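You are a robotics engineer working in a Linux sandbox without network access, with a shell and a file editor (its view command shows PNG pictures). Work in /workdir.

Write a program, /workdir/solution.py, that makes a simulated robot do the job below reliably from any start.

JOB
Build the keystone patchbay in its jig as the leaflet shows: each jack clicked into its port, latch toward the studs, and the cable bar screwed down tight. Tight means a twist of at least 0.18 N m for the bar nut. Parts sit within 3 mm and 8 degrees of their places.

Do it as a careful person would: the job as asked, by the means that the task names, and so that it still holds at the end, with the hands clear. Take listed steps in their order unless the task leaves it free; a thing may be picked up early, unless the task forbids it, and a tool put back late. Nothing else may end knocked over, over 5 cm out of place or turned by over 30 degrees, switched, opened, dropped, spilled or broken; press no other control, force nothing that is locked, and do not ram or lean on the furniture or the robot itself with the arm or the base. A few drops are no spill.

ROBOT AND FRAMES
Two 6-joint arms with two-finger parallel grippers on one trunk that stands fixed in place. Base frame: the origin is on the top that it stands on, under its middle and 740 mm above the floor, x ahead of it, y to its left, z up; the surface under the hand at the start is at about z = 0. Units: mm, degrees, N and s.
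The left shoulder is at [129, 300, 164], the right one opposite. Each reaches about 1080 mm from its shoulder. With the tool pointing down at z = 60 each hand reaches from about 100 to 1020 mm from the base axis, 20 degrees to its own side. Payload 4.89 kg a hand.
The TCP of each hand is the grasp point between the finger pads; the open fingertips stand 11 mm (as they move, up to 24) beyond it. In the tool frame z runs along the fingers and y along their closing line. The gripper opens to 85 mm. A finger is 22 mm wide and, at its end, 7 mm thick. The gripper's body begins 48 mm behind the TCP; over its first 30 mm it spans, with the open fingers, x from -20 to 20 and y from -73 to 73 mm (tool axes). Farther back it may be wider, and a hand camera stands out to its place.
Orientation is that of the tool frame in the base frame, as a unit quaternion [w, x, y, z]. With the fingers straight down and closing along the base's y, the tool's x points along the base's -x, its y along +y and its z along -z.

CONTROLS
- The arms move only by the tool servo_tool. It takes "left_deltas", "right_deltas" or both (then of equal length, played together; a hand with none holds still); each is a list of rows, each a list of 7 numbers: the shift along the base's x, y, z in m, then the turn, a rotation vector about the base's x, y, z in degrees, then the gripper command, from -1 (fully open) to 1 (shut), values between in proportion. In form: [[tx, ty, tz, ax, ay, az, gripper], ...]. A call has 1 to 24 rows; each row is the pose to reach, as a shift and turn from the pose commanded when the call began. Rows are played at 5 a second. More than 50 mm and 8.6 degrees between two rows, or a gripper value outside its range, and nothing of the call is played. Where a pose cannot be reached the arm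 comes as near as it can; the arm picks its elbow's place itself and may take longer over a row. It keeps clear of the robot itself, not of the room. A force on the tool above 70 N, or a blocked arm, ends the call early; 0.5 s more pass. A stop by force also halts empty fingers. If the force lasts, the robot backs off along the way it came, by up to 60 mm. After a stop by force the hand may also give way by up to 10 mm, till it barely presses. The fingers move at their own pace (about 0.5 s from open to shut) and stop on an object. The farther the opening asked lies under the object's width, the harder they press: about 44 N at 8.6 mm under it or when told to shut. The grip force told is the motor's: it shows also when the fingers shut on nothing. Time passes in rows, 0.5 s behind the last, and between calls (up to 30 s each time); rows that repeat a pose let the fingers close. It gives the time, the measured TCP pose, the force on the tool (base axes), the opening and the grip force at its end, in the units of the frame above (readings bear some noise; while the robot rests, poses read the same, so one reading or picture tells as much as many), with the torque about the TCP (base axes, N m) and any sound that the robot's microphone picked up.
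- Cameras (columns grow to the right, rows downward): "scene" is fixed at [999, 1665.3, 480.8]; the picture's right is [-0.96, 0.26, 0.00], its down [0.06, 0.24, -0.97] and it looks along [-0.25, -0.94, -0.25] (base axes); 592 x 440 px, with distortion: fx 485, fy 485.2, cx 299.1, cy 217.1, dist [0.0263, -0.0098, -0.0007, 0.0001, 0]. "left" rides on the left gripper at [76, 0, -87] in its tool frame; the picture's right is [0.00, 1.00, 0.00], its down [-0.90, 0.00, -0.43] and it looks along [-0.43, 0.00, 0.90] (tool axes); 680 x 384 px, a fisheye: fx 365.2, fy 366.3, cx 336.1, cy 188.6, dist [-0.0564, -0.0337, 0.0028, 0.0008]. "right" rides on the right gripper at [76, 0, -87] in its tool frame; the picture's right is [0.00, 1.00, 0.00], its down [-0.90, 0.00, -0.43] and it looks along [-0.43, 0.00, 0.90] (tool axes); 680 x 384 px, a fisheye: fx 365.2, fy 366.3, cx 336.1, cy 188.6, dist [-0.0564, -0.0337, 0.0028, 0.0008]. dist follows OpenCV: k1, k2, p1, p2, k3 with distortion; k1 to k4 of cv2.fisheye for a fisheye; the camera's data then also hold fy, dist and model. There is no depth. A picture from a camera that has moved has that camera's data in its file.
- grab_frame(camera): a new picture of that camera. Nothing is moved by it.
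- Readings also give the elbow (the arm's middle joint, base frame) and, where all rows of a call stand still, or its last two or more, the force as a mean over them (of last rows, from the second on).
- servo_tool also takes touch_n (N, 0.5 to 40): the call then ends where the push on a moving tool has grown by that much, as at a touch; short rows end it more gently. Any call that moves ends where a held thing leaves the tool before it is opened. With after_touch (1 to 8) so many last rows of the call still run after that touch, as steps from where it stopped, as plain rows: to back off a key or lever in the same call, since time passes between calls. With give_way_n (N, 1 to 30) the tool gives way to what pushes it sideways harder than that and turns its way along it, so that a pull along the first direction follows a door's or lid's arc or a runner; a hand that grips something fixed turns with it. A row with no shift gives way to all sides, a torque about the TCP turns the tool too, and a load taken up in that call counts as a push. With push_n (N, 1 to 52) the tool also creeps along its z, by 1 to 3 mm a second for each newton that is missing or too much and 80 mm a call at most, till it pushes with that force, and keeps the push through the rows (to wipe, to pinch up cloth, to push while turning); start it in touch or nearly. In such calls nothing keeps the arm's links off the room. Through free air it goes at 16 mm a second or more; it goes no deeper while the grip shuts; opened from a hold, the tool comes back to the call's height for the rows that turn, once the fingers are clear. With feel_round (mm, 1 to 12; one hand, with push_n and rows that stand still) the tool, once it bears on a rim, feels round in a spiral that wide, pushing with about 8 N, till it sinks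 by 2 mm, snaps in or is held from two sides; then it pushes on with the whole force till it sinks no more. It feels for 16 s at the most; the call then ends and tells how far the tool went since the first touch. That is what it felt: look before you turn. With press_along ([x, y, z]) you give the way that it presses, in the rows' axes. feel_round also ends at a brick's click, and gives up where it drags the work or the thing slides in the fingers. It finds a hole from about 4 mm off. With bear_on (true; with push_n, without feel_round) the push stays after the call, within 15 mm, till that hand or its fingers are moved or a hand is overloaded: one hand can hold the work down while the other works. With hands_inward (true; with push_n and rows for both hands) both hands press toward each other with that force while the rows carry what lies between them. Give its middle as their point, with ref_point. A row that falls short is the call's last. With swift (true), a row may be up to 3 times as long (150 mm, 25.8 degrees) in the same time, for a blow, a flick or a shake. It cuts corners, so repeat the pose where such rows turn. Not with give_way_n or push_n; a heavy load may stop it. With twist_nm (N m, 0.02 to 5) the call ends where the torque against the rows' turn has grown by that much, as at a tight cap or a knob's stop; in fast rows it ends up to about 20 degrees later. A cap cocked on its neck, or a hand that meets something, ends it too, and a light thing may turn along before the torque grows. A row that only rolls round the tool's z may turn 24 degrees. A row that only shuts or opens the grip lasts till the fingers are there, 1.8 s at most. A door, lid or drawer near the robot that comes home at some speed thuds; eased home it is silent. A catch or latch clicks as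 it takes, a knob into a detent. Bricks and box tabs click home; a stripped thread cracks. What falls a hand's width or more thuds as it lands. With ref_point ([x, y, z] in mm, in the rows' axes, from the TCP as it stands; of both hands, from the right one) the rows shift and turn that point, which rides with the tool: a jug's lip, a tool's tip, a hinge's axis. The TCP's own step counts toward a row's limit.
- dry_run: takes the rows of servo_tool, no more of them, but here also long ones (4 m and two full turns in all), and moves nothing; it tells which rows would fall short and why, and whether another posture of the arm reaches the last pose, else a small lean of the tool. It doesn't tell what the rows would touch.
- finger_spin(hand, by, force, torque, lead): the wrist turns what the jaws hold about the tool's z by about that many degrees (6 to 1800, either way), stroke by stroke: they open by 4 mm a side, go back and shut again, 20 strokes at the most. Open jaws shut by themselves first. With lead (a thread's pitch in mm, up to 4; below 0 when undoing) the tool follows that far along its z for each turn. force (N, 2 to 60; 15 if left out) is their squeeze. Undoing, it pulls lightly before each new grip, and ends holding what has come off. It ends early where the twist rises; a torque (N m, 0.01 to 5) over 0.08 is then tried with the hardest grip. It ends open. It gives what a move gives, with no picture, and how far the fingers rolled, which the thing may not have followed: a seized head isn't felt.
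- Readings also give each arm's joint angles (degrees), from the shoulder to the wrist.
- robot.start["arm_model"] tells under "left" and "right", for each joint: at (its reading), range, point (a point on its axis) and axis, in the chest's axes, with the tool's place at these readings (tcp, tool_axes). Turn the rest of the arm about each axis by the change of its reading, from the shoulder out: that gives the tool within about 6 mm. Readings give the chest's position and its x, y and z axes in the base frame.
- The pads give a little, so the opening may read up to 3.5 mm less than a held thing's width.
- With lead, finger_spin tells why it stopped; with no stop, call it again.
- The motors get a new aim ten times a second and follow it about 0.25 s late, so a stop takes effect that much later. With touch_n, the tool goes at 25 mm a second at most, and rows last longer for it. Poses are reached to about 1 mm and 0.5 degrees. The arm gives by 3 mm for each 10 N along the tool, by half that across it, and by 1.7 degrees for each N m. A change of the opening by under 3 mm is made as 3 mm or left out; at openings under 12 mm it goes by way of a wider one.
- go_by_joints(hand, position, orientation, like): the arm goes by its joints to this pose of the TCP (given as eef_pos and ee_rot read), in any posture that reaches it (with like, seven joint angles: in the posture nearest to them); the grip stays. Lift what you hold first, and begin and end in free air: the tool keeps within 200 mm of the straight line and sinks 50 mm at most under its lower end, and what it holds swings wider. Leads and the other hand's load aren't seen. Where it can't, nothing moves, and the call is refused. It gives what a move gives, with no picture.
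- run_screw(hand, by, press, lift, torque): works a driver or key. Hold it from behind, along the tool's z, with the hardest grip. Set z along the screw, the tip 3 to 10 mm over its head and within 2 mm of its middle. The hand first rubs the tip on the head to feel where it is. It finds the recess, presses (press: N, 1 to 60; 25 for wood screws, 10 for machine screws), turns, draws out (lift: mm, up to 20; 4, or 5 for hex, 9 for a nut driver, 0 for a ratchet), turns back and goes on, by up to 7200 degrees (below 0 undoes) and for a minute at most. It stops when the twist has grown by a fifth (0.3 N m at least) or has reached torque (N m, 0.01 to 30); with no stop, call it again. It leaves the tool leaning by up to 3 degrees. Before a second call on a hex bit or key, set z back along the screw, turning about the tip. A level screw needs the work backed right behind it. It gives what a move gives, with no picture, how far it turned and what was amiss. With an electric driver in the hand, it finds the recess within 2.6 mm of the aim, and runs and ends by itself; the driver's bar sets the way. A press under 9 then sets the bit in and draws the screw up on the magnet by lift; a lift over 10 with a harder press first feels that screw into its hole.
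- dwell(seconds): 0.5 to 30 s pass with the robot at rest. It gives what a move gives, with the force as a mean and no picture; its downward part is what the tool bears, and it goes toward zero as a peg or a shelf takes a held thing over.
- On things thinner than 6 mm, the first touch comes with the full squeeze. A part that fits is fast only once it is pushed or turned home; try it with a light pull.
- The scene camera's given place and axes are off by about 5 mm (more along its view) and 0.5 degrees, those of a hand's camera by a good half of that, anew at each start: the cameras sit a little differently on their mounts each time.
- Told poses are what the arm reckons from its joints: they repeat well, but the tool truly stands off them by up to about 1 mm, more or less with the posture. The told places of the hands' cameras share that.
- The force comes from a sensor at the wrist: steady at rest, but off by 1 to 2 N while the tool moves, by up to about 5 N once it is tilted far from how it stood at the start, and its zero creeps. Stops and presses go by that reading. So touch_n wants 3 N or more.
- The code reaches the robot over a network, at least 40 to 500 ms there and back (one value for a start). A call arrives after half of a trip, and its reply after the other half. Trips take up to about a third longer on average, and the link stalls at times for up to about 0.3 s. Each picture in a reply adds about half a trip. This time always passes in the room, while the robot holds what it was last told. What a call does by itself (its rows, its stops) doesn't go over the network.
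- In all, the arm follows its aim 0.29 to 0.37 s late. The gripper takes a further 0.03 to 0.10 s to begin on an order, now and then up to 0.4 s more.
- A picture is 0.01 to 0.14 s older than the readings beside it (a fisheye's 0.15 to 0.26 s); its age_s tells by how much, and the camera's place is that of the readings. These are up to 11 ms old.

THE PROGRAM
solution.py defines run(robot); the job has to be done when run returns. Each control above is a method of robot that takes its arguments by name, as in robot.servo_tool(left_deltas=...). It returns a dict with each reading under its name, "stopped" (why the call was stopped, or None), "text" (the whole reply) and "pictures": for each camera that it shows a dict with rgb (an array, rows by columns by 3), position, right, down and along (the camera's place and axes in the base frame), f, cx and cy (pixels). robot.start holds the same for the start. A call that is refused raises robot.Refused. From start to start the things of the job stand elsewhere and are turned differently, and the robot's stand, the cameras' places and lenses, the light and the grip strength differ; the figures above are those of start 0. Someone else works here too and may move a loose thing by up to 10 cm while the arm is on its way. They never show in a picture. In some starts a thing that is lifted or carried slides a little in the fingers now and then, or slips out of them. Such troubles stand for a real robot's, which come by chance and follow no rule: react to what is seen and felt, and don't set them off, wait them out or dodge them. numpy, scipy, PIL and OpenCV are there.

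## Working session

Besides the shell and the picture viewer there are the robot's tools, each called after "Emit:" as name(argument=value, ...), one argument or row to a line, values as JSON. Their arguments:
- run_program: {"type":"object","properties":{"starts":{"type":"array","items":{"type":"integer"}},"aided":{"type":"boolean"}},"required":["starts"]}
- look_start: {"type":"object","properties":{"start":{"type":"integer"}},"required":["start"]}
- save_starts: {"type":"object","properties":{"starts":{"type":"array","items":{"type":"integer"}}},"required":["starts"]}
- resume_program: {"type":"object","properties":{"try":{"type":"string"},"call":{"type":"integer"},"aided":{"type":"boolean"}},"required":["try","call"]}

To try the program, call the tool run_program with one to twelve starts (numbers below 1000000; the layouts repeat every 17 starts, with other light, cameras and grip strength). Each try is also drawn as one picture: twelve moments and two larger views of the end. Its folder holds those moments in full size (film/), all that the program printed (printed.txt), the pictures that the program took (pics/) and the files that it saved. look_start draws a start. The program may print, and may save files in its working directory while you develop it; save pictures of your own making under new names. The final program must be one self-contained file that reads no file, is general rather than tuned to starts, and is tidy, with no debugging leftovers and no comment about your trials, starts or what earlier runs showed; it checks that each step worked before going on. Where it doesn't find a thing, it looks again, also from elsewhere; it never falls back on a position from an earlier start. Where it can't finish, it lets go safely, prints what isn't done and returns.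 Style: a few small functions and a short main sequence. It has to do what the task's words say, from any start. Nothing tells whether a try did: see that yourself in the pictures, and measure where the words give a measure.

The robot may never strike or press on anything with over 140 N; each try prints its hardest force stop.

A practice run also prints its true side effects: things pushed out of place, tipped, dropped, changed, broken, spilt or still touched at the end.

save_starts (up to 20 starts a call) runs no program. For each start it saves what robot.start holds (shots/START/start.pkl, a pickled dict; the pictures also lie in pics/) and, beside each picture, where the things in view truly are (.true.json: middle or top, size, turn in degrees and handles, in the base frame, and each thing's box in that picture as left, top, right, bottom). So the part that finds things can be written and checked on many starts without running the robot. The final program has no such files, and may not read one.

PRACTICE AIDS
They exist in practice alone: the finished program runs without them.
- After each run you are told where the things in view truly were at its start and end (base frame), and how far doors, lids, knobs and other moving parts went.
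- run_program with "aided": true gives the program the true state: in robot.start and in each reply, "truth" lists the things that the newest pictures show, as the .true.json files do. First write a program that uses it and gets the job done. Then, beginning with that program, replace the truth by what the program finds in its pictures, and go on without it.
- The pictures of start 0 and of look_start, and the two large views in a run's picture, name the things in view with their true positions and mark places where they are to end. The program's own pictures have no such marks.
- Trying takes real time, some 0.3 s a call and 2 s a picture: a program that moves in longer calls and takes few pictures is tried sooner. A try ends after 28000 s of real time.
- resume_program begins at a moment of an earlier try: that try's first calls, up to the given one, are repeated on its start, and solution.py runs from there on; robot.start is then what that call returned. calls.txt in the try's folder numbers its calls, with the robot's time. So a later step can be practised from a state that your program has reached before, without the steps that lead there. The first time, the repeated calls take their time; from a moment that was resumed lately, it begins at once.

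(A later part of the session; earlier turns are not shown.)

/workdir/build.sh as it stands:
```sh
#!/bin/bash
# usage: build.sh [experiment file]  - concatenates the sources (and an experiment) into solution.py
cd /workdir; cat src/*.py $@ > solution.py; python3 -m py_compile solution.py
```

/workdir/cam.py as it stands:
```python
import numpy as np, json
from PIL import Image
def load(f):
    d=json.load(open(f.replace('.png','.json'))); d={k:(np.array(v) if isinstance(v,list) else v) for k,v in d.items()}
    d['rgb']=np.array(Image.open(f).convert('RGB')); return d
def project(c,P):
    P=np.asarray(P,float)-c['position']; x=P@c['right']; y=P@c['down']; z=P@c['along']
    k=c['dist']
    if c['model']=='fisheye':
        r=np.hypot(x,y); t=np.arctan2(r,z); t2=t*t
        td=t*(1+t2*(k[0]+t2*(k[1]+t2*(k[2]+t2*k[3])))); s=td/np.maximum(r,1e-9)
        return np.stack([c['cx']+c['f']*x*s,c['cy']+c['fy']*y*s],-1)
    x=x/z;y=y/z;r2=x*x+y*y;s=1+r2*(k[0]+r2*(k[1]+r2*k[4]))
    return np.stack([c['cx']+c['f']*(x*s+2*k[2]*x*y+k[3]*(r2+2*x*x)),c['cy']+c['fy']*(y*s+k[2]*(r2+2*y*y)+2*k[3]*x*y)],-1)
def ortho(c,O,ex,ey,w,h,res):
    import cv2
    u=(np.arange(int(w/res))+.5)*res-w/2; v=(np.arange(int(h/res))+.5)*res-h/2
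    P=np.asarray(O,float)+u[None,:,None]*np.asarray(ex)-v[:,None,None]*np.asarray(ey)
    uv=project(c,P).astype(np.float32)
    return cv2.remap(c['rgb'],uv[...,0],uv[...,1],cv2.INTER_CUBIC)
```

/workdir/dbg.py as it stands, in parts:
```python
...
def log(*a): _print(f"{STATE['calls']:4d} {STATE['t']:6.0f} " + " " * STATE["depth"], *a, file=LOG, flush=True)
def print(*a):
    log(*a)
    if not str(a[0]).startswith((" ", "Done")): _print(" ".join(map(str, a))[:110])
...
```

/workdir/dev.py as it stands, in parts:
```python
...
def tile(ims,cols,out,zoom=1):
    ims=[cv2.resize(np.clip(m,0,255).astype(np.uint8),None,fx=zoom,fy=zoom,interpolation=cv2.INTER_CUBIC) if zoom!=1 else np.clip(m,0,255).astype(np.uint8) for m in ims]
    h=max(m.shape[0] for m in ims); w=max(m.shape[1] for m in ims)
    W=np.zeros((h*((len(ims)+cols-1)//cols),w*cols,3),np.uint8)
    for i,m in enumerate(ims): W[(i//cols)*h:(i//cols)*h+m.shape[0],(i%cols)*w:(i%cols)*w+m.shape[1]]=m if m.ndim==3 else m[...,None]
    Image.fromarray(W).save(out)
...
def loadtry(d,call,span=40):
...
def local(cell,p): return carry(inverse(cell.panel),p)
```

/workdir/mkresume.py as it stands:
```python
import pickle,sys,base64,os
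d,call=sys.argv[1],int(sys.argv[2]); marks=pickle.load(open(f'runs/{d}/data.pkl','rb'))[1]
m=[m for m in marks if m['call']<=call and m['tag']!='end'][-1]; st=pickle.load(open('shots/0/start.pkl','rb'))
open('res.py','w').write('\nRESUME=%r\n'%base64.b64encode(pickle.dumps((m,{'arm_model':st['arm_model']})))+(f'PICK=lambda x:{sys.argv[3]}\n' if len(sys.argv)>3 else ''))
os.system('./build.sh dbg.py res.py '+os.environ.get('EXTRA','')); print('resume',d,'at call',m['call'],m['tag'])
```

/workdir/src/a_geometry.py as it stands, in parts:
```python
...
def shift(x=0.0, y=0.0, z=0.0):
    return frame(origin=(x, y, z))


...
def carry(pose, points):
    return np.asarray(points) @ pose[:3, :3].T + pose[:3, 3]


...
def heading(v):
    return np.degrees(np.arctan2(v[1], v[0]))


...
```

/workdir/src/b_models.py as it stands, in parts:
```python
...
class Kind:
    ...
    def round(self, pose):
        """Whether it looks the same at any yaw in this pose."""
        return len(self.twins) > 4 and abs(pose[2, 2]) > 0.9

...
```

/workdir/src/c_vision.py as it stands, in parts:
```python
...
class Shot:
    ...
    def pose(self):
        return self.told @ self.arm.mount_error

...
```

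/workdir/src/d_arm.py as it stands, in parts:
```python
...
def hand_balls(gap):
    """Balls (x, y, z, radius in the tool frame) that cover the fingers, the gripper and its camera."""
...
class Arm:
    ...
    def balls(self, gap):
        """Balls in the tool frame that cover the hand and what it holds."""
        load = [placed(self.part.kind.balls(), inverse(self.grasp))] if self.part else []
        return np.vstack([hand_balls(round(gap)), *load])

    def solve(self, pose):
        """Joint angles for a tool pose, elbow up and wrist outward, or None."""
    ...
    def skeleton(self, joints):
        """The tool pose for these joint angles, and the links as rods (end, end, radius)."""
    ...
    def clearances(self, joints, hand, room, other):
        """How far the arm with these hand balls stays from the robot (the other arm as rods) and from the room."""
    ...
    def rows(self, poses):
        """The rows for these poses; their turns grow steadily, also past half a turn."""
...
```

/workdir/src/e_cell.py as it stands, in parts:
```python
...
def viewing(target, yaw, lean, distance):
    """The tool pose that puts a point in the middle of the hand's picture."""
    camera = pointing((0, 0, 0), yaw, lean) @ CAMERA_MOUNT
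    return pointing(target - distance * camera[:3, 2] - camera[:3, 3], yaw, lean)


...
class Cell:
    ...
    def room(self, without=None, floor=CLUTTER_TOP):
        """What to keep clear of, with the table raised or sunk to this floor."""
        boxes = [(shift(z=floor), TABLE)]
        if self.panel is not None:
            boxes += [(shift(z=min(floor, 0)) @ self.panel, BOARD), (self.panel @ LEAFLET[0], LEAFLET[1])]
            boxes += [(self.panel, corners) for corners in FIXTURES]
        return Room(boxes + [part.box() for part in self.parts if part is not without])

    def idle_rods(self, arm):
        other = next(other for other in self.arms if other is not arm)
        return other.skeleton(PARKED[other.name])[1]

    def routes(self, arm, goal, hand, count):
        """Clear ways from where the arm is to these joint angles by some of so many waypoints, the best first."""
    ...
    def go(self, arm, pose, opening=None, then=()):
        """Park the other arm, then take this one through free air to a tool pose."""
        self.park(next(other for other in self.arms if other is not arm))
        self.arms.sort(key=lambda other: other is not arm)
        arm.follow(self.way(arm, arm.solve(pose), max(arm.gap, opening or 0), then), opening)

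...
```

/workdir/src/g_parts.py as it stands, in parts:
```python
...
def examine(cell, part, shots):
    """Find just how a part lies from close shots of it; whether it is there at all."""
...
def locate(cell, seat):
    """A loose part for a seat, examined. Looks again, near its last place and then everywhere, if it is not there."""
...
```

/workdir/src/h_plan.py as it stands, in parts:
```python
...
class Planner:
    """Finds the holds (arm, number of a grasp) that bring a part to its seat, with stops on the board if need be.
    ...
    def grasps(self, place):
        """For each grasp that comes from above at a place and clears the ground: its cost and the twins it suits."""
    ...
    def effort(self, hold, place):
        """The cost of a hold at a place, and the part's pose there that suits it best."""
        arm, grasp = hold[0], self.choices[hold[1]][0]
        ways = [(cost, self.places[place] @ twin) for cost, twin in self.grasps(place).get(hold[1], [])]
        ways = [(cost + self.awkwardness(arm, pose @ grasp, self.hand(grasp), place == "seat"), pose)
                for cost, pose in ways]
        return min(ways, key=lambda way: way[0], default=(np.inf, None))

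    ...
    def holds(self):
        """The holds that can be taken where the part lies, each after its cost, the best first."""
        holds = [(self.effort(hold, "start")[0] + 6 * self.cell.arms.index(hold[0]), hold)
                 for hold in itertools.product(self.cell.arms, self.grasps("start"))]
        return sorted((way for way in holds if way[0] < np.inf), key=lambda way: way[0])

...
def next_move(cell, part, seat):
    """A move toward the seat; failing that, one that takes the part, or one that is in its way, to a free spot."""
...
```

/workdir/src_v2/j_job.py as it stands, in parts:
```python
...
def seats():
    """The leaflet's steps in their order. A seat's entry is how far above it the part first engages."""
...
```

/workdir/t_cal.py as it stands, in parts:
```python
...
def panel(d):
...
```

```bash
cd /workdir; export OMP_NUM_THREADS=1; grep "MOVE green" runs/030_start24/log.txt | cut -c1-120 | head -10; cat > r8.py <<'E'
from dev import *
cell,S=loadtry('runs/030_start24',542)
seat=list(seats())[4]
part=min([p for p in cell.parts if p.colour=='green' and not p.fitted],key=lambda p:np.linalg.norm(local(cell,p.pose[:3,3])[:2]-(96,-83)))
sh=[S[k] for k in sorted(S) if k<=542][-2:]
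print(examine(cell,part,sh),part.pose[:3,3])
pl=Planner(cell,part,seat)
for c,h in pl.holds()[:14]:
    m=pl.effort(h,'start')[1]@pl.choices[h[1]][0]; A=h[0]; j=A.solve(m); print(round(c,1),A.name,j.round(),A.clearances(j,hand_balls(41),cell.room(part,-5),cell.idle_rods(A)),m[:3,2])
m=next_move(cell,part,seat); A=m.arm; print(A.name,A.solve(m.start@m.grasp),A.solve(m.end@m.grasp),[ (a.name,a.joints) for a in cell.arms])
tile([s.rgb for s in sh],2,'v/a.png')
E
python3 r8.py; sed -n '540,562p' runs/030_start24/calls.txt | awk '{printf "%s %s; ", $1, $4}'
```

```text
 542   1133  MOVE green right [ 96.6 -83.2  16.1] -> [-0.  72.  16.1] lean 30 30 width 24.6 
 553   1159  MOVE green right [ 96.5 -83.6  16.1] -> [-0.  72.  16.1] lean 15 15 width 24.6 
 566   1187  MOVE green left [ 96.6 -83.4  16.1] -> [-0.  72.  16.1] lean 45 45 width 24.6 
 581   1230  MOVE green right [ 96.5 -83.3  16.1] -> [-0.  72.  16.1] lean 30 30 width 31.4 
 594   1259  MOVE green right [ 96.4 -83.5  16.1] -> [-0.  72.  16.1] lean 45 45 width 24.6 
 607   1302  MOVE green left [ 96.5 -83.1  16.1] -> [90.  72.  16.1] lean 45 45 width 24.6 
 623   1362  MOVE green right [ 96.4 -83.2  16.1] -> [-0.  72.  16.1] lean 45 45 width 24.6 
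 636   1404  MOVE green left [ 96.6 -83.4  16.1] -> [-0.  72.  16.1] lean 45 45 width 31.4 
 651   1460  MOVE green right [ 96.4 -83.2  16.1] -> [-0.  72.  16.1] lean 30 30 width 24.6 
 664   1501  MOVE green left [ 96.3 -83.6  16.1] -> [-0.  72.  16.1] lean 30 30 width 24.6 
True [135.77 330.61  16.1 ]
39.6 right [ 70.  42. 108. 195.  80. 170.] [3.06 7.49] [ 0.07  0.7  -0.71]
41.9 right [ 72.  39. 100. 169.  84. -11.] [-0.27  9.15] [ 0.05  0.5  -0.87]
42.2 right [ 72.  39. 101. 169.  84. -11.] [ 0.9  11.75] [ 0.05  0.5  -0.87]
45.6 left [ 50.  -8. 153. 110. 120. -36.] [3.06 7.49] [ 0.07  0.7  -0.71]
46.1 right [ 70.  42. 108. 195.  80. -10.] [3.06 3.2 ] [ 0.07  0.7  -0.71]
46.9 right [60. 51. 68. 96. 50. 58.] [3.46 7.25] [-0.7   0.07 -0.71]
46.9 right [  60.   51.   68.   96.   50. -122.] [3.46 7.25] [-0.7   0.07 -0.71]
48.0 right [  64.   47.   71.  107.   62. -113.] [0.13 8.71] [-0.5   0.05 -0.87]
48.1 right [  64.   47.   71.  107.   62. -113.] [ 1.33 11.31] [-0.5   0.05 -0.87]
52.1 left [ 50.  -8. 153. 110. 120. 144.] [3.06 3.2 ] [ 0.07  0.7  -0.71]
52.2 right [ 72.  39. 100. 169.  84. 169.] [-5.43  9.15] [ 0.05  0.5  -0.87]
52.9 left [ -6.  -9. 151.  98.  98. 172.] [3.46 7.25] [-0.7   0.07 -0.71]
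52.9 right [ 72.  39. 101. 169.  84. 169.] [-4.47 11.75] [ 0.05  0.5  -0.87]
53.4 right [ 73.  40.  89. 143.  87. -11.] [-7.53  8.6 ] [ 0.02  0.26 -0.97]
right [ 71.78  39.03 100.32 168.73  83.66 -11.1 ] [  55.68   61.24   40.01   73.76   77.49 -157.39] [('right', array([ 71.9,  32.7,  93.1, 143.1,  84.5, -17.1])), ('left', array([-160. ,   -5.1,   98.1,   93. ,   90. , -100. ]))]
540 dry_run; 541 servo_tool; 542 grab_frame; 543 dry_run; 544 dry_run; 545 dry_run; 546 dry_run; 547 dry_run; 548 dry_run; 549 servo_tool; 550 grab_frame; 551 dry_run; 552 servo_tool; 553 grab_frame; 554 dry_run; 555 dry_run; 556 dry_run; 557 dry_run; 558 dry_run; 559 servo_tool; 560 servo_tool; 561 dry_run; 562 servo_tool; 
```

```bash
cd /workdir; cat > ex12.py <<'E'

def build(cell, to_do):
    seat = to_do[0]; part = locate(cell, seat); out = []
    for arm in list(cell.arms):
        cell.go(arm, viewing(carry(cell.panel, (40, 20, 16)), heading(cell.panel[:, 0]) + 90, 0, 300), 41)
        pl = Planner(cell, part, seat, cramped=True); pl.slack = 16; n = 0
        for number, ways in list(pl.grasps("start").items())[::3]:
            tool = part.pose @ pl.choices[number][0]; j = arm.solve(tool)
            if j is None or arm.solve(shift(z=60) @ tool) is None: continue
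            cl = arm.clearances(j, hand_balls(41), pl.room, pl.idle[arm])
            if cl[0] < -35: continue
            path = next(cell.routes(arm, arm.solve(shift(z=60) @ tool), arm.balls(41), 50), None)
            if path is None: continue
            poses = [arm.skeleton(q)[0] for q in path] + [tool]; rows = arm.rows(poses)
            picks = np.linspace(0, len(rows) - 1, min(len(rows), 24)).round().astype(int)
            text = cell.robot.dry_run(**{arm.name + "_deltas": [rows[i] for i in picks]})["text"]
            out.append((arm.name, tool, j, cl, text, [poses[i] for i in picks])); log(arm.name, j.round(), cl, len(picks), text[:260].replace("\n", " "))
    pickle.dump(out, open("dry.pkl", "wb"))
E
EXTRA="ex12.py" python3 mkresume.py 030_start24 540
```

```text
resume 030_start24 at call 536 the green jack in port 4
```

Emit:
resume_program(
  try="030_start24",
  call=536,
  aided=true,
)

```text
start 24: the program ran to its end; ended at 1183 s after 74 calls; force stops 0; side effects: none; picture: runs/031_start24/film.png
truly, at the start (base frame, mm): spacer tube middle [372.0, 522.0, 25.0], turned -16.0 degrees; spacer tube middle [525.0, 573.0, 17.0], turned -119.0 degrees; cable bar middle [355.0, 249.0, 23.0], turned -135.0 degrees; panel jack middle [560.0, 379.0, 17.0], turned -145.0 degrees; panel jack middle [235.0, 78.0, 17.0], turned 169.0 degrees; panel jack middle [494.0, 256.0, 17.0], turned 55.0 degrees; panel jack middle [331.0, 140.0, 17.0], turned 129.0 degrees; panel jack middle [367.0, 352.0, 17.0], turned -151.0 degrees; panel jack middle [477.0, 338.0, 17.0], turned -168.0 degrees; panel jack middle [64.0, 65.0, 17.0], turned -124.0 degrees; panel jack middle [136.0, 332.0, 17.0], turned -55.0 degrees; bar nut middle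 [101.0, 163.0, 16.0], turned -65.0 degrees; bar nut middle [406.0, 197.0, 16.0], turned -13.0 degrees; patchbay leaflet middle [520.0, 87.0, 133.0], turned -132.0 degrees; white network lead middle [581.0, 665.0, 3.0]; blue network lead middle [532.0, 713.0, 3.0]
truly, at the end (base frame, mm): spacer tube middle [372.0, 522.0, 25.0], turned -16.0 degrees; spacer tube middle [525.0, 573.0, 17.0], turned -119.0 degrees; cable bar middle [355.0, 249.0, 23.0], turned -135.0 degrees; panel jack middle [321.0, 401.0, 24.0], turned -135.0 degrees; panel jack middle [303.0, 384.0, 25.0], turned -135.0 degrees; panel jack middle [286.0, 368.0, 25.0], turned -135.0 degrees; panel jack middle [331.0, 140.0, 17.0], turned 129.0 degrees; panel jack middle [376.0, 352.0, 17.0], turned -130.0 degrees; panel jack middle [477.0, 338.0, 17.0], turned -169.0 degrees; panel jack middle [219.0, 300.0, 24.0], turned -135.0 degrees; panel jack middle [136.0, 332.0, 17.0], turned -55.0 degrees; bar nut middle [101.0, 163.0, 16.0], turned -65.0 degrees; bar nut middle [406.0, 197.0, 16.0], turned -13.0 degrees
CK", lambda x: x)(to_do[k:]))
    ~~~~~^^^^^^^^^^^^^^^^^^^^^^^^^^^^^^^^^^^^^^^^^^^^^^^^^^^^^
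  File "solution.py", line 1666, in build
    cell.go(arm, viewing(carry(cell.panel, (40, 20, 16)), heading(cell.panel[:, 0]) + 90, 0, 300), 41)
    ~~~~~~~^^^^^^^^^^^^^^^^^^^^^^^^^^^^^^^^^^^^^^^^^^^^^^^^^^^^^^^^^^^^^^^^^^^^^^^^^^^^^^^^^^^^^^^^^^^
  File "solution.py", line 727, in go
    arm.follow(self.way(arm, arm.solve(pose), max(arm.gap, opening or 0), then), opening)
               ~~~~~~~~^^^^^^^^^^^^^^^^^^^^^^^^^^^^^^^^^^^^^^^^^^^^^^^^^^^^^^^^
  File "solution.py", line 717, in way
    raise Trouble(f"the {arm.name} arm finds no clear way")
<run_path>.Trouble: the left arm finds no clear way

sim 1181.4 real 98 calls 610
```

```bash
cd /workdir; ls; ls src runs | head -80; cat runs/031_start24/log.txt | cut -c1-400 | head -100
```

```text
__pycache__
build.sh
cal.pkl
cal0.pkl
cam.py
cols.pkl
crop1.py
dbg.py
dev.py
drops.py
ex1.py
ex10.py
ex11.py
ex12.py
ex2.py
ex3.py
ex4.py
ex5.py
ex6.py
ex7.py
ex8.py
ex9.py
ex_common.py
ex_head.py
fit0.pkl
fit0.py
g1.py
g2.py
inj.py
kin0.py
lab.pkl
lay.pkl
lay.py
layouts.txt
lg.sh
mkresume.py
mont.py
n1.py
n2.py
o1.py
pics
r1.py
r2.py
r3.py
r4.py
r5.py
r6.py
r7.py
r8.py
res.py
res0.pkl
res1.pkl
runs
shots
solution.py
src
src_v1
src_v2
start0
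t1.py
t10.py
t2.py
t3.py
t4.py
t5.py
t50.txt
t51.txt
t5s.py
t6.py
t7.py
t8.py
t9.py
t_cal.py
t_col.py
t_dry.py
t_find.py
t_fk.py
t_h.py
t_jack.py
t_kin.py
t_plan.py
t_prof.py
t_v.py
tp0.txt
tp1.txt
v
runs:
002_start0
003_start0
005_start0
006_start0
007_start0
008_start0
009_start0
010_start0
011_start0
012_start0
013_start0
014_start0
015_start0
016_start0
017_start0
018_start17
018_start21
019_start18
019_start19
019_start20
019_start22
019_start23
019_start24
019_start25
019_start27
019_start28
019_start29
019_start30
019_start31
020_start17
020_start18
020_start19
021_start17
022_start19
023_start17
024_start17
025_start20
025_start21
025_start22
025_start23
026_start22
027_start20
027_start21
027_start22
027_start23
028_start20
029_start20
030_start21
030_start24
030_start25
030_start27
031_start24

src:
a_geometry.py
b_models.py
c_vision.py
d_arm.py
e_cell.py
f_panel.py
g_parts.py
h_plan.py
i_skills.py
j_job.py
 536      0  LOCATE the green jack in port 4
 542   1131  examine green True [ 96.5 -83.3  16.1] flat | panel jack true-est [0.3 1.2 0.9] tilt 90 est 90
 546   1147  right [ 74.  45.  73. 118.  90. 169.] [-30.2  10.7] 24 right hand would fall short: row 23, 24 (row 23: the arm would meet the other arm; short by 17.0 mm and 1.0 degrees; no clear posture reaches the last pose from here)
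 547   1147  right [ 74.  45.  73. 118.  90. 169.] [-30.2  14.2] 24 right hand would fall short: row 23, 24 (row 23: the arm would meet the other arm; short by 36.0 mm and 2.0 degrees; no clear posture reaches the last pose from here)
 548   1147  right [ 74.  45.  73. 118.  90. 169.] [-30.2  17.2] 14 right hand would fall short: row 13, 14 (row 13: the arm would meet the other arm; short by 18.0 mm and 2.0 degrees; no clear posture reaches the last pose from here)
 549   1147  right [ 74.  45.  73. 118.  90. -11.] [-23.5  10.7] 22 right hand would fall short: row 21, 22 (row 21: the arm would meet the robot's body; short by 19.0 mm and 5.0 degrees; no clear posture reaches the last pose from here)
 550   1147  right [ 74.  45.  73. 118.  90. -11.] [-23.5  14.2] 24 right hand would fall short: row 23, 24 (row 23: the arm would meet the other arm; short by 30.0 mm and 4.0 degrees; no clear posture reaches the last pose from here)
 551   1147  right [ 74.  45.  73. 118.  90. -11.] [-23.5  17.2] 24 right hand would fall short: row 23, 24 (row 23: the arm would meet the other arm; short by 32.0 mm and 5.0 degrees; no clear posture reaches the last pose from here)
 552   1147  right [ 73.  40.  89. 143.  87. 169.] [-24.7   8.6] 21 right hand would fall short: row 20, 21 (row 20: the arm would meet the other arm; short by 10.0 mm and 0.0 degrees; no clear posture reaches the last pose from here)
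 553   1147  right [ 73.  39.  90. 144.  87. 169.] [-21.4   9.9] 18 right hand would fall short: row 18 (row 18: the arm would meet the robot's body; short by 60.0 mm and 0.0 degrees; no clear posture reaches the last pose from here)
 554   1147  right [ 73.  39.  90. 144.  87. 169.] [-21.1  12.8] 12 right hand would fall short: row 12 (row 12: the arm would meet the robot's body; short by 58.0 mm and 0.0 degrees; no clear posture reaches the last pose from here)
 555   1147  right [ 73.  41.  87. 142.  87. -11.] [-14.7  10.7] 22 right hand would fall short: row 21, 22 (row 21: the arm would meet the robot's body; short by 6.0 mm and 1.0 degrees; no clear posture reaches the last pose from here)
 556   1147  right [ 73.  39.  90. 144.  87. -11.] [0.2 9.9] 24 right hand would fall short: row 24 (row 24: the arm would meet the robot's body; short by 60.0 mm and 0.0 degrees; no clear posture reaches the last pose from here)
 557   1147  right [ 73.  39.  90. 144.  87. -11.] [ 0.9 12.8] 24 right hand would fall short: row 24 (row 24: the arm would meet the robot's body; short by 58.0 mm and 0.0 degrees; no clear posture reaches the last pose from here)
 558   1147  right [ 72.  39.  99. 168.  84. 169.] [-9.8 13.6] 17 right hand would fall short: row 17 (row 17: the arm would meet the robot's body; short by 60.0 mm and 0.0 degrees; no clear posture reaches the last pose from here)
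 559   1147  right [ 72.  39.  99. 167.  84. 169.] [-8.9 16.2] 11 right hand would fall short: row 11 (row 11: the arm would meet the robot's body; short by 58.0 mm and 0.0 degrees; no clear posture reaches the last pose from here)
 560   1147  right [ 72.  39.  99. 168.  84. -11.] [-5.6 13.6] 21 right hand would fall short: row 21 (row 21: the arm would meet the robot's body; short by 60.0 mm and 0.0 degrees; no clear posture reaches the last pose from here)
 561   1147  right [ 72.  38. 102. 170.  84. -11.] [6.4 8.2] 22 right hand would fall short: row 22 (row 22: the arm would meet the robot's body; short by 58.0 mm and 0.0 degrees; no clear posture reaches the last pose from here; it does with the tool turned by [-1.0, -13.0, -7.0] degrees about the base axes)
 562   1147  right [ 70.  42. 108. 195.  80. 170.] [3.1 7.6] 15 right hand would fall short: row 15 (row 15: the arm would meet the robot's body; short by 59.0 mm and 0.0 degrees; no clear posture reaches the last pose from here)
 563   1147  right [ 71.  43. 107. 193.  80. -10.] [-2.9 10.3] 24 right hand would fall short: row 24 (row 24: the arm would meet the robot's body; short by 62.0 mm and 0.0 degrees; no clear posture reaches the last pose from here)
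 564   1147  right [ 70.  50. 109. 218.  77. 172.] [ -2.2 -25.4] 24 right hand would fall short: row 23, 24 (row 23: the arm would meet the robot's body; short by 5.0 mm and 0.0 degrees; no clear posture reaches the last pose from here)
 565   1147  right [ 74.  45.  74. 119.  90.  80.] [-32.3  10.2] 20 right hand would fall short: row 19, 20 (row 19: the arm would meet the other arm; short by 34.0 mm and 5.0 degrees; no clear posture reaches the last pose from here)
 566   1147  right [ 74.  44.  74. 118.  90.  80.] [-32.3  13.7] 9 right hand would fall short: row 8, 9 (row 8: the arm would meet the other arm; short by 10.0 mm and 2.0 degrees; no clear posture reaches the last pose from here)
 567   1147  right [ 74.  44.  74. 118.  90.  80.] [-32.3  16.7] 13 right hand would fall short: row 12, 13 (row 12: the arm would meet the other arm; short by 10.0 mm and 2.0 degrees; no clear posture reaches the last pose from here)
 568   1147  right [  74.   45.   74.  119.   90. -100.] [-21.8  10.2] 24 right hand would fall short: row 24 (row 24: the arm would meet the other arm; short by 48.0 mm and 3.0 degrees; no clear posture reaches the last pose from here)
 569   1147  right [  74.   44.   74.  118.   90. -100.] [-21.8  13.7] 24 right hand would fall short: row 24 (row 24: the arm would meet the other arm; short by 41.0 mm and 2.0 degrees; no clear posture reaches the last pose from here)
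 570   1147  right [  74.   44.   74.  118.   90. -100.] [-21.8  16.7] 24 right hand would fall short: row 23, 24 (row 23: the arm would meet the other arm; short by 11.0 mm and 2.0 degrees; no clear posture reaches the last pose from here)
 571   1147  right [ 69.  45.  73. 114.  76.  74.] [-25.9   8.1] 16 right hand would fall short: row 15, 16 (row 15: the arm would meet the robot's body; short by 9.0 mm and 1.0 degrees; no clear posture reaches the last pose from here)
 572   1147  right [ 68.  45.  73. 114.  76.  73.] [-22.3   9.4] 19 right hand would fall short: row 19 (row 19: the arm would meet the robot's body; short by 60.0 mm and 0.0 degrees; no clear posture reaches the last pose from here)
 573   1147  right [ 68.  45.  73. 114.  76.  73.] [-21.9  12.3] 24 right hand would fall short: row 24 (row 24: the arm would meet the robot's body; short by 56.0 mm and 0.0 degrees; no clear posture reaches the last pose from here; it does with the tool turned by [9.0, -12.0, -3.0] degrees about the base axes)
 574   1147  right [  70.   45.   73.  114.   76. -105.] [-13.6  10.2] 24 right hand would fall short: row 24 (row 24: the arm would meet the robot's body; short by 60.0 mm and 5.0 degrees; no clear posture reaches the last pose from here)
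 575   1147  right [  68.   45.   73.  114.   76. -107.] [1.6 9.4] 24 right hand would fall short: row 24 (row 24: the arm would meet the robot's body; short by 60.0 mm and 0.0 degrees; no clear posture reaches the last pose from here)
 576   1147  right [  68.   45.   73.  114.   76. -107.] [ 2.3 12.3] 24 right hand would fall short: row 24 (row 24: the arm would meet the robot's body; short by 56.0 mm and 0.0 degrees; no clear posture reaches the last pose from here; it does with the tool turned by [9.0, -12.0, -3.0] degrees about the base axes)
 577   1147  right [ 65.  47.  71. 107.  62.  67.] [-10.1  13.1] 15 right hand would fall short: row 15 (row 15: the arm would meet the robot's body; short by 60.0 mm and 0.0 degrees; no clear posture reaches the last pose from here)
 578   1147  right [ 65.  47.  71. 107.  62.  67.] [-9.2 15.7] 16 right hand would fall short: row 16 (row 16: the arm would meet the robot's body; short by 56.0 mm and 0.0 degrees; no clear posture reaches the last pose from here)
 579   1147  right [  65.   47.   71.  107.   62. -113.] [-5.3 13.1] 24 right hand would fall short: row 24 (row 24: the arm would meet the robot's body; short by 52.0 mm and 5.0 degrees; no clear posture reaches the last pose from here)
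 580   1147  right [  64.   48.   71.  107.   62. -114.] [7.  7.7] 24 every row is in reach
 581   1147  right [60. 51. 68. 96. 50. 58.] [3.5 7.4] 11 right hand would fall short: row 11 (row 11: the arm would meet the robot's body; short by 55.0 mm and 0.0 degrees; no clear posture reaches the last pose from here; it does with the tool turned by [6.0, -11.0, -7.0] degrees about the base axes)
 582   1147  right [  61.   51.   68.   97.   50. -122.] [-2.7 11.3] 24 right hand would fall short: row 24 (row 24: the arm would meet the robot's body; short by 52.0 mm and 6.0 degrees; no clear posture reaches the last pose from here)
 583   1147  right [58. 56. 62. 81. 39. 45.] [-2.   1.8] 14 right hand would fall short: row 13, 14 (row 13: the arm would meet the robot's body; short by 5.0 mm and 1.0 degrees; no clear posture reaches the last pose from here)
 584   1147  right [ 74.  45.  74. 119.  90.  79.] [-32.3  10.2] 20 right hand would fall short: row 19, 20 (row 19: the arm would meet the other arm; short by 15.0 mm and 1.0 degrees; no clear posture reaches the last pose from here)
 585   1147  right [ 74.  44.  74. 118.  90.  79.] [-32.3  13.7] 12 right hand would fall short: row 11, 12 (row 11: the arm would meet the other arm; short by 25.0 mm and 3.0 degrees; no clear posture reaches the last pose from here)
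 586   1147  right [ 74.  44.  74. 118.  90.  79.] [-32.3  16.7] 15 right hand would fall short: row 14, 15 (row 14: the arm would meet the other arm; short by 11.0 mm and 1.0 degrees; no clear posture reaches the last pose from here)
 587   1147  right [  74.   45.   74.  119.   90. -101.] [-19.3  10.2] 24 right hand would fall short: row 24 (row 24: the arm would meet the other arm; short by 50.0 mm and 4.0 degrees; no clear posture reaches the last pose from here)
 588   1147  right [  74.   44.   74.  118.   90. -101.] [-19.3  13.7] 24 right hand would fall short: row 23, 24 (row 23: the arm would meet the other arm; short by 10.0 mm and 2.0 degrees; no clear posture reaches the last pose from here)
 589   1147  right [  74.   44.   74.  118.   90. -101.] [-19.3  16.7] 24 right hand would fall short: row 23, 24 (row 23: the arm would meet the other arm; short by 11.0 mm and 2.0 degrees; no clear posture reaches the last pose from here)
 590   1147  right [ 69.  45.  73. 114.  76.  74.] [-24.9   8.1] 12 right hand would fall short: row 11, 12 (row 11: the arm would meet the robot's body; short by 3.0 mm and 0.0 degrees; no clear posture reaches the last pose from here)
 591   1147  right [ 68.  45.  73. 114.  76.  73.] [-21.1   9.4] 14 right hand would fall short: row 14 (row 14: the arm would meet the robot's body; short by 59.0 mm and 0.0 degrees; no clear posture reaches the last pose from here; it does with the tool turned by [14.0, -1.0, -4.0] degrees about the base axes)
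 592   1147  right [ 68.  45.  73. 114.  76.  73.] [-20.7  12.3] 16 right hand would fall short: row 16 (row 16: the arm would meet the robot's body; short by 55.0 mm and 0.0 degrees; no clear posture reaches the last pose from here; it does with the tool turned by [14.0, -1.0, -4.0] degrees about the base axes)
 593   1147  right [  70.   45.   73.  114.   76. -106.] [-11.2  10.2] 24 right hand would fall short: row 23, 24 (row 23: the arm would meet the robot's body; short by 4.0 mm and 1.0 degrees; no clear posture reaches the last pose from here)
 594   1147  right [  68.   45.   73.  114.   76. -107.] [4.  9.4] 24 right hand would fall short: row 24 (row 24: the arm would meet the robot's body; short by 59.0 mm and 0.0 degrees; another posture of the arm reaches the last pose)
 595   1147  right [  68.   45.   73.  114.   76. -107.] [ 4.7 12.3] 24 every row is in reach
 596   1147  right [ 65.  47.  71. 107.  62.  67.] [-8.5 13.1] 16 right hand would fall short: row 16 (row 16: the arm would meet the robot's body; short by 58.0 mm and 0.0 degrees; no clear posture reaches the last pose from here)
 597   1147  right [ 65.  47.  71. 107.  62.  67.] [-7.5 15.7] 20 right hand would fall short: row 20 (row 20: the arm would meet the robot's body; short by 55.0 mm and 0.0 degrees; no clear posture reaches the last pose from here)
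 598   1147  right [  65.   47.   71.  107.   62. -113.] [-3.3 13.1] 24 right hand would fall short: row 24 (row 24: the arm would meet the robot's body; short by 58.0 mm and 0.0 degrees; no clear posture reaches the last pose from here)
 599   1147  right [  64.   48.   71.  107.   62. -114.] [9.1 7.7] 24 right hand would fall short: row 24 (row 24: the arm would meet the robot's body; short by 54.0 mm and 0.0 degrees; another posture of the arm reaches the last pose)
 600   1147  right [60. 51. 67. 96. 50. 57.] [5.7 6.3] 11 right hand would fall short: row 11 (row 11: the arm would meet the robot's body; short by 53.0 mm and 0.0 degrees; another posture of the arm reaches the last pose)
 601   1147  right [  61.   51.   68.   96.   50. -122.] [-0.6 11.3] 24 right hand would fall short: row 24 (row 24: the arm would meet the robot's body; short by 34.0 mm and 2.0 degrees; no clear posture reaches the last pose from here)
 602   1147  right [58. 56. 62. 81. 39. 45.] [0.1 3. ] 13 right hand would fall short: row 12, 13 (row 12: the arm would meet the robot's body; short by 2.0 mm and 3.0 degrees; no clear posture reaches the last pose from here; it does with the tool turned by [9.0, -22.0, -18.0] degrees about the base axes)
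 610   1181  Traceback (most recent call last):
  File "solution.py", line 1646, in run
    try: (resume if "RESUME" in globals() else _run)(Proxy(robot))
         ~~~~~~~~~~~~~~~~~~~~~~~~~~~~~~~~~~~~~~~~~~~^^^^^^^^^^^^^^
  File "solution.py", line 1659, in resume
    build(cell, globals().get("PICK", lambda x: x)(to_do[k:]))
    ~~~~~^^^^^^^^^^^^^^^^^^^^^^^^^^^^^^^^^^^^^^^^^^^^^^^^^^^^^
  File "solution.py", line 1666, in build
    cell.go(arm, viewing(carry(cell.panel, (40, 20, 16)), heading(cell.panel[:, 0]) + 90, 0, 300), 41)
    ~~~~~~~^^^^^^^^^^^^^^^^^^^^^^^^^^^^^^^^^^^^^^^^^^^^^^^^^^^^^^^^^^^^^^^^^^^^^^^^^^^^^^^^^^^^^^^^^^^
  File "solution.py", line 727, in go
    arm.follow(self.way(arm, arm.solve(pose), max(arm.gap, opening or 0), then), opening)
               ~~~~~~~~^^^^^^^^^^^^^^^^^^^^^^^^^^^^^^^^^^^^^^^^^^^^^^^^^^^^^^^^
  File "solution.py", line 717, in way
    raise Trouble(f"the {arm.name} arm finds no clear way")
<run_path>.Trouble: the left arm finds no clear way
```

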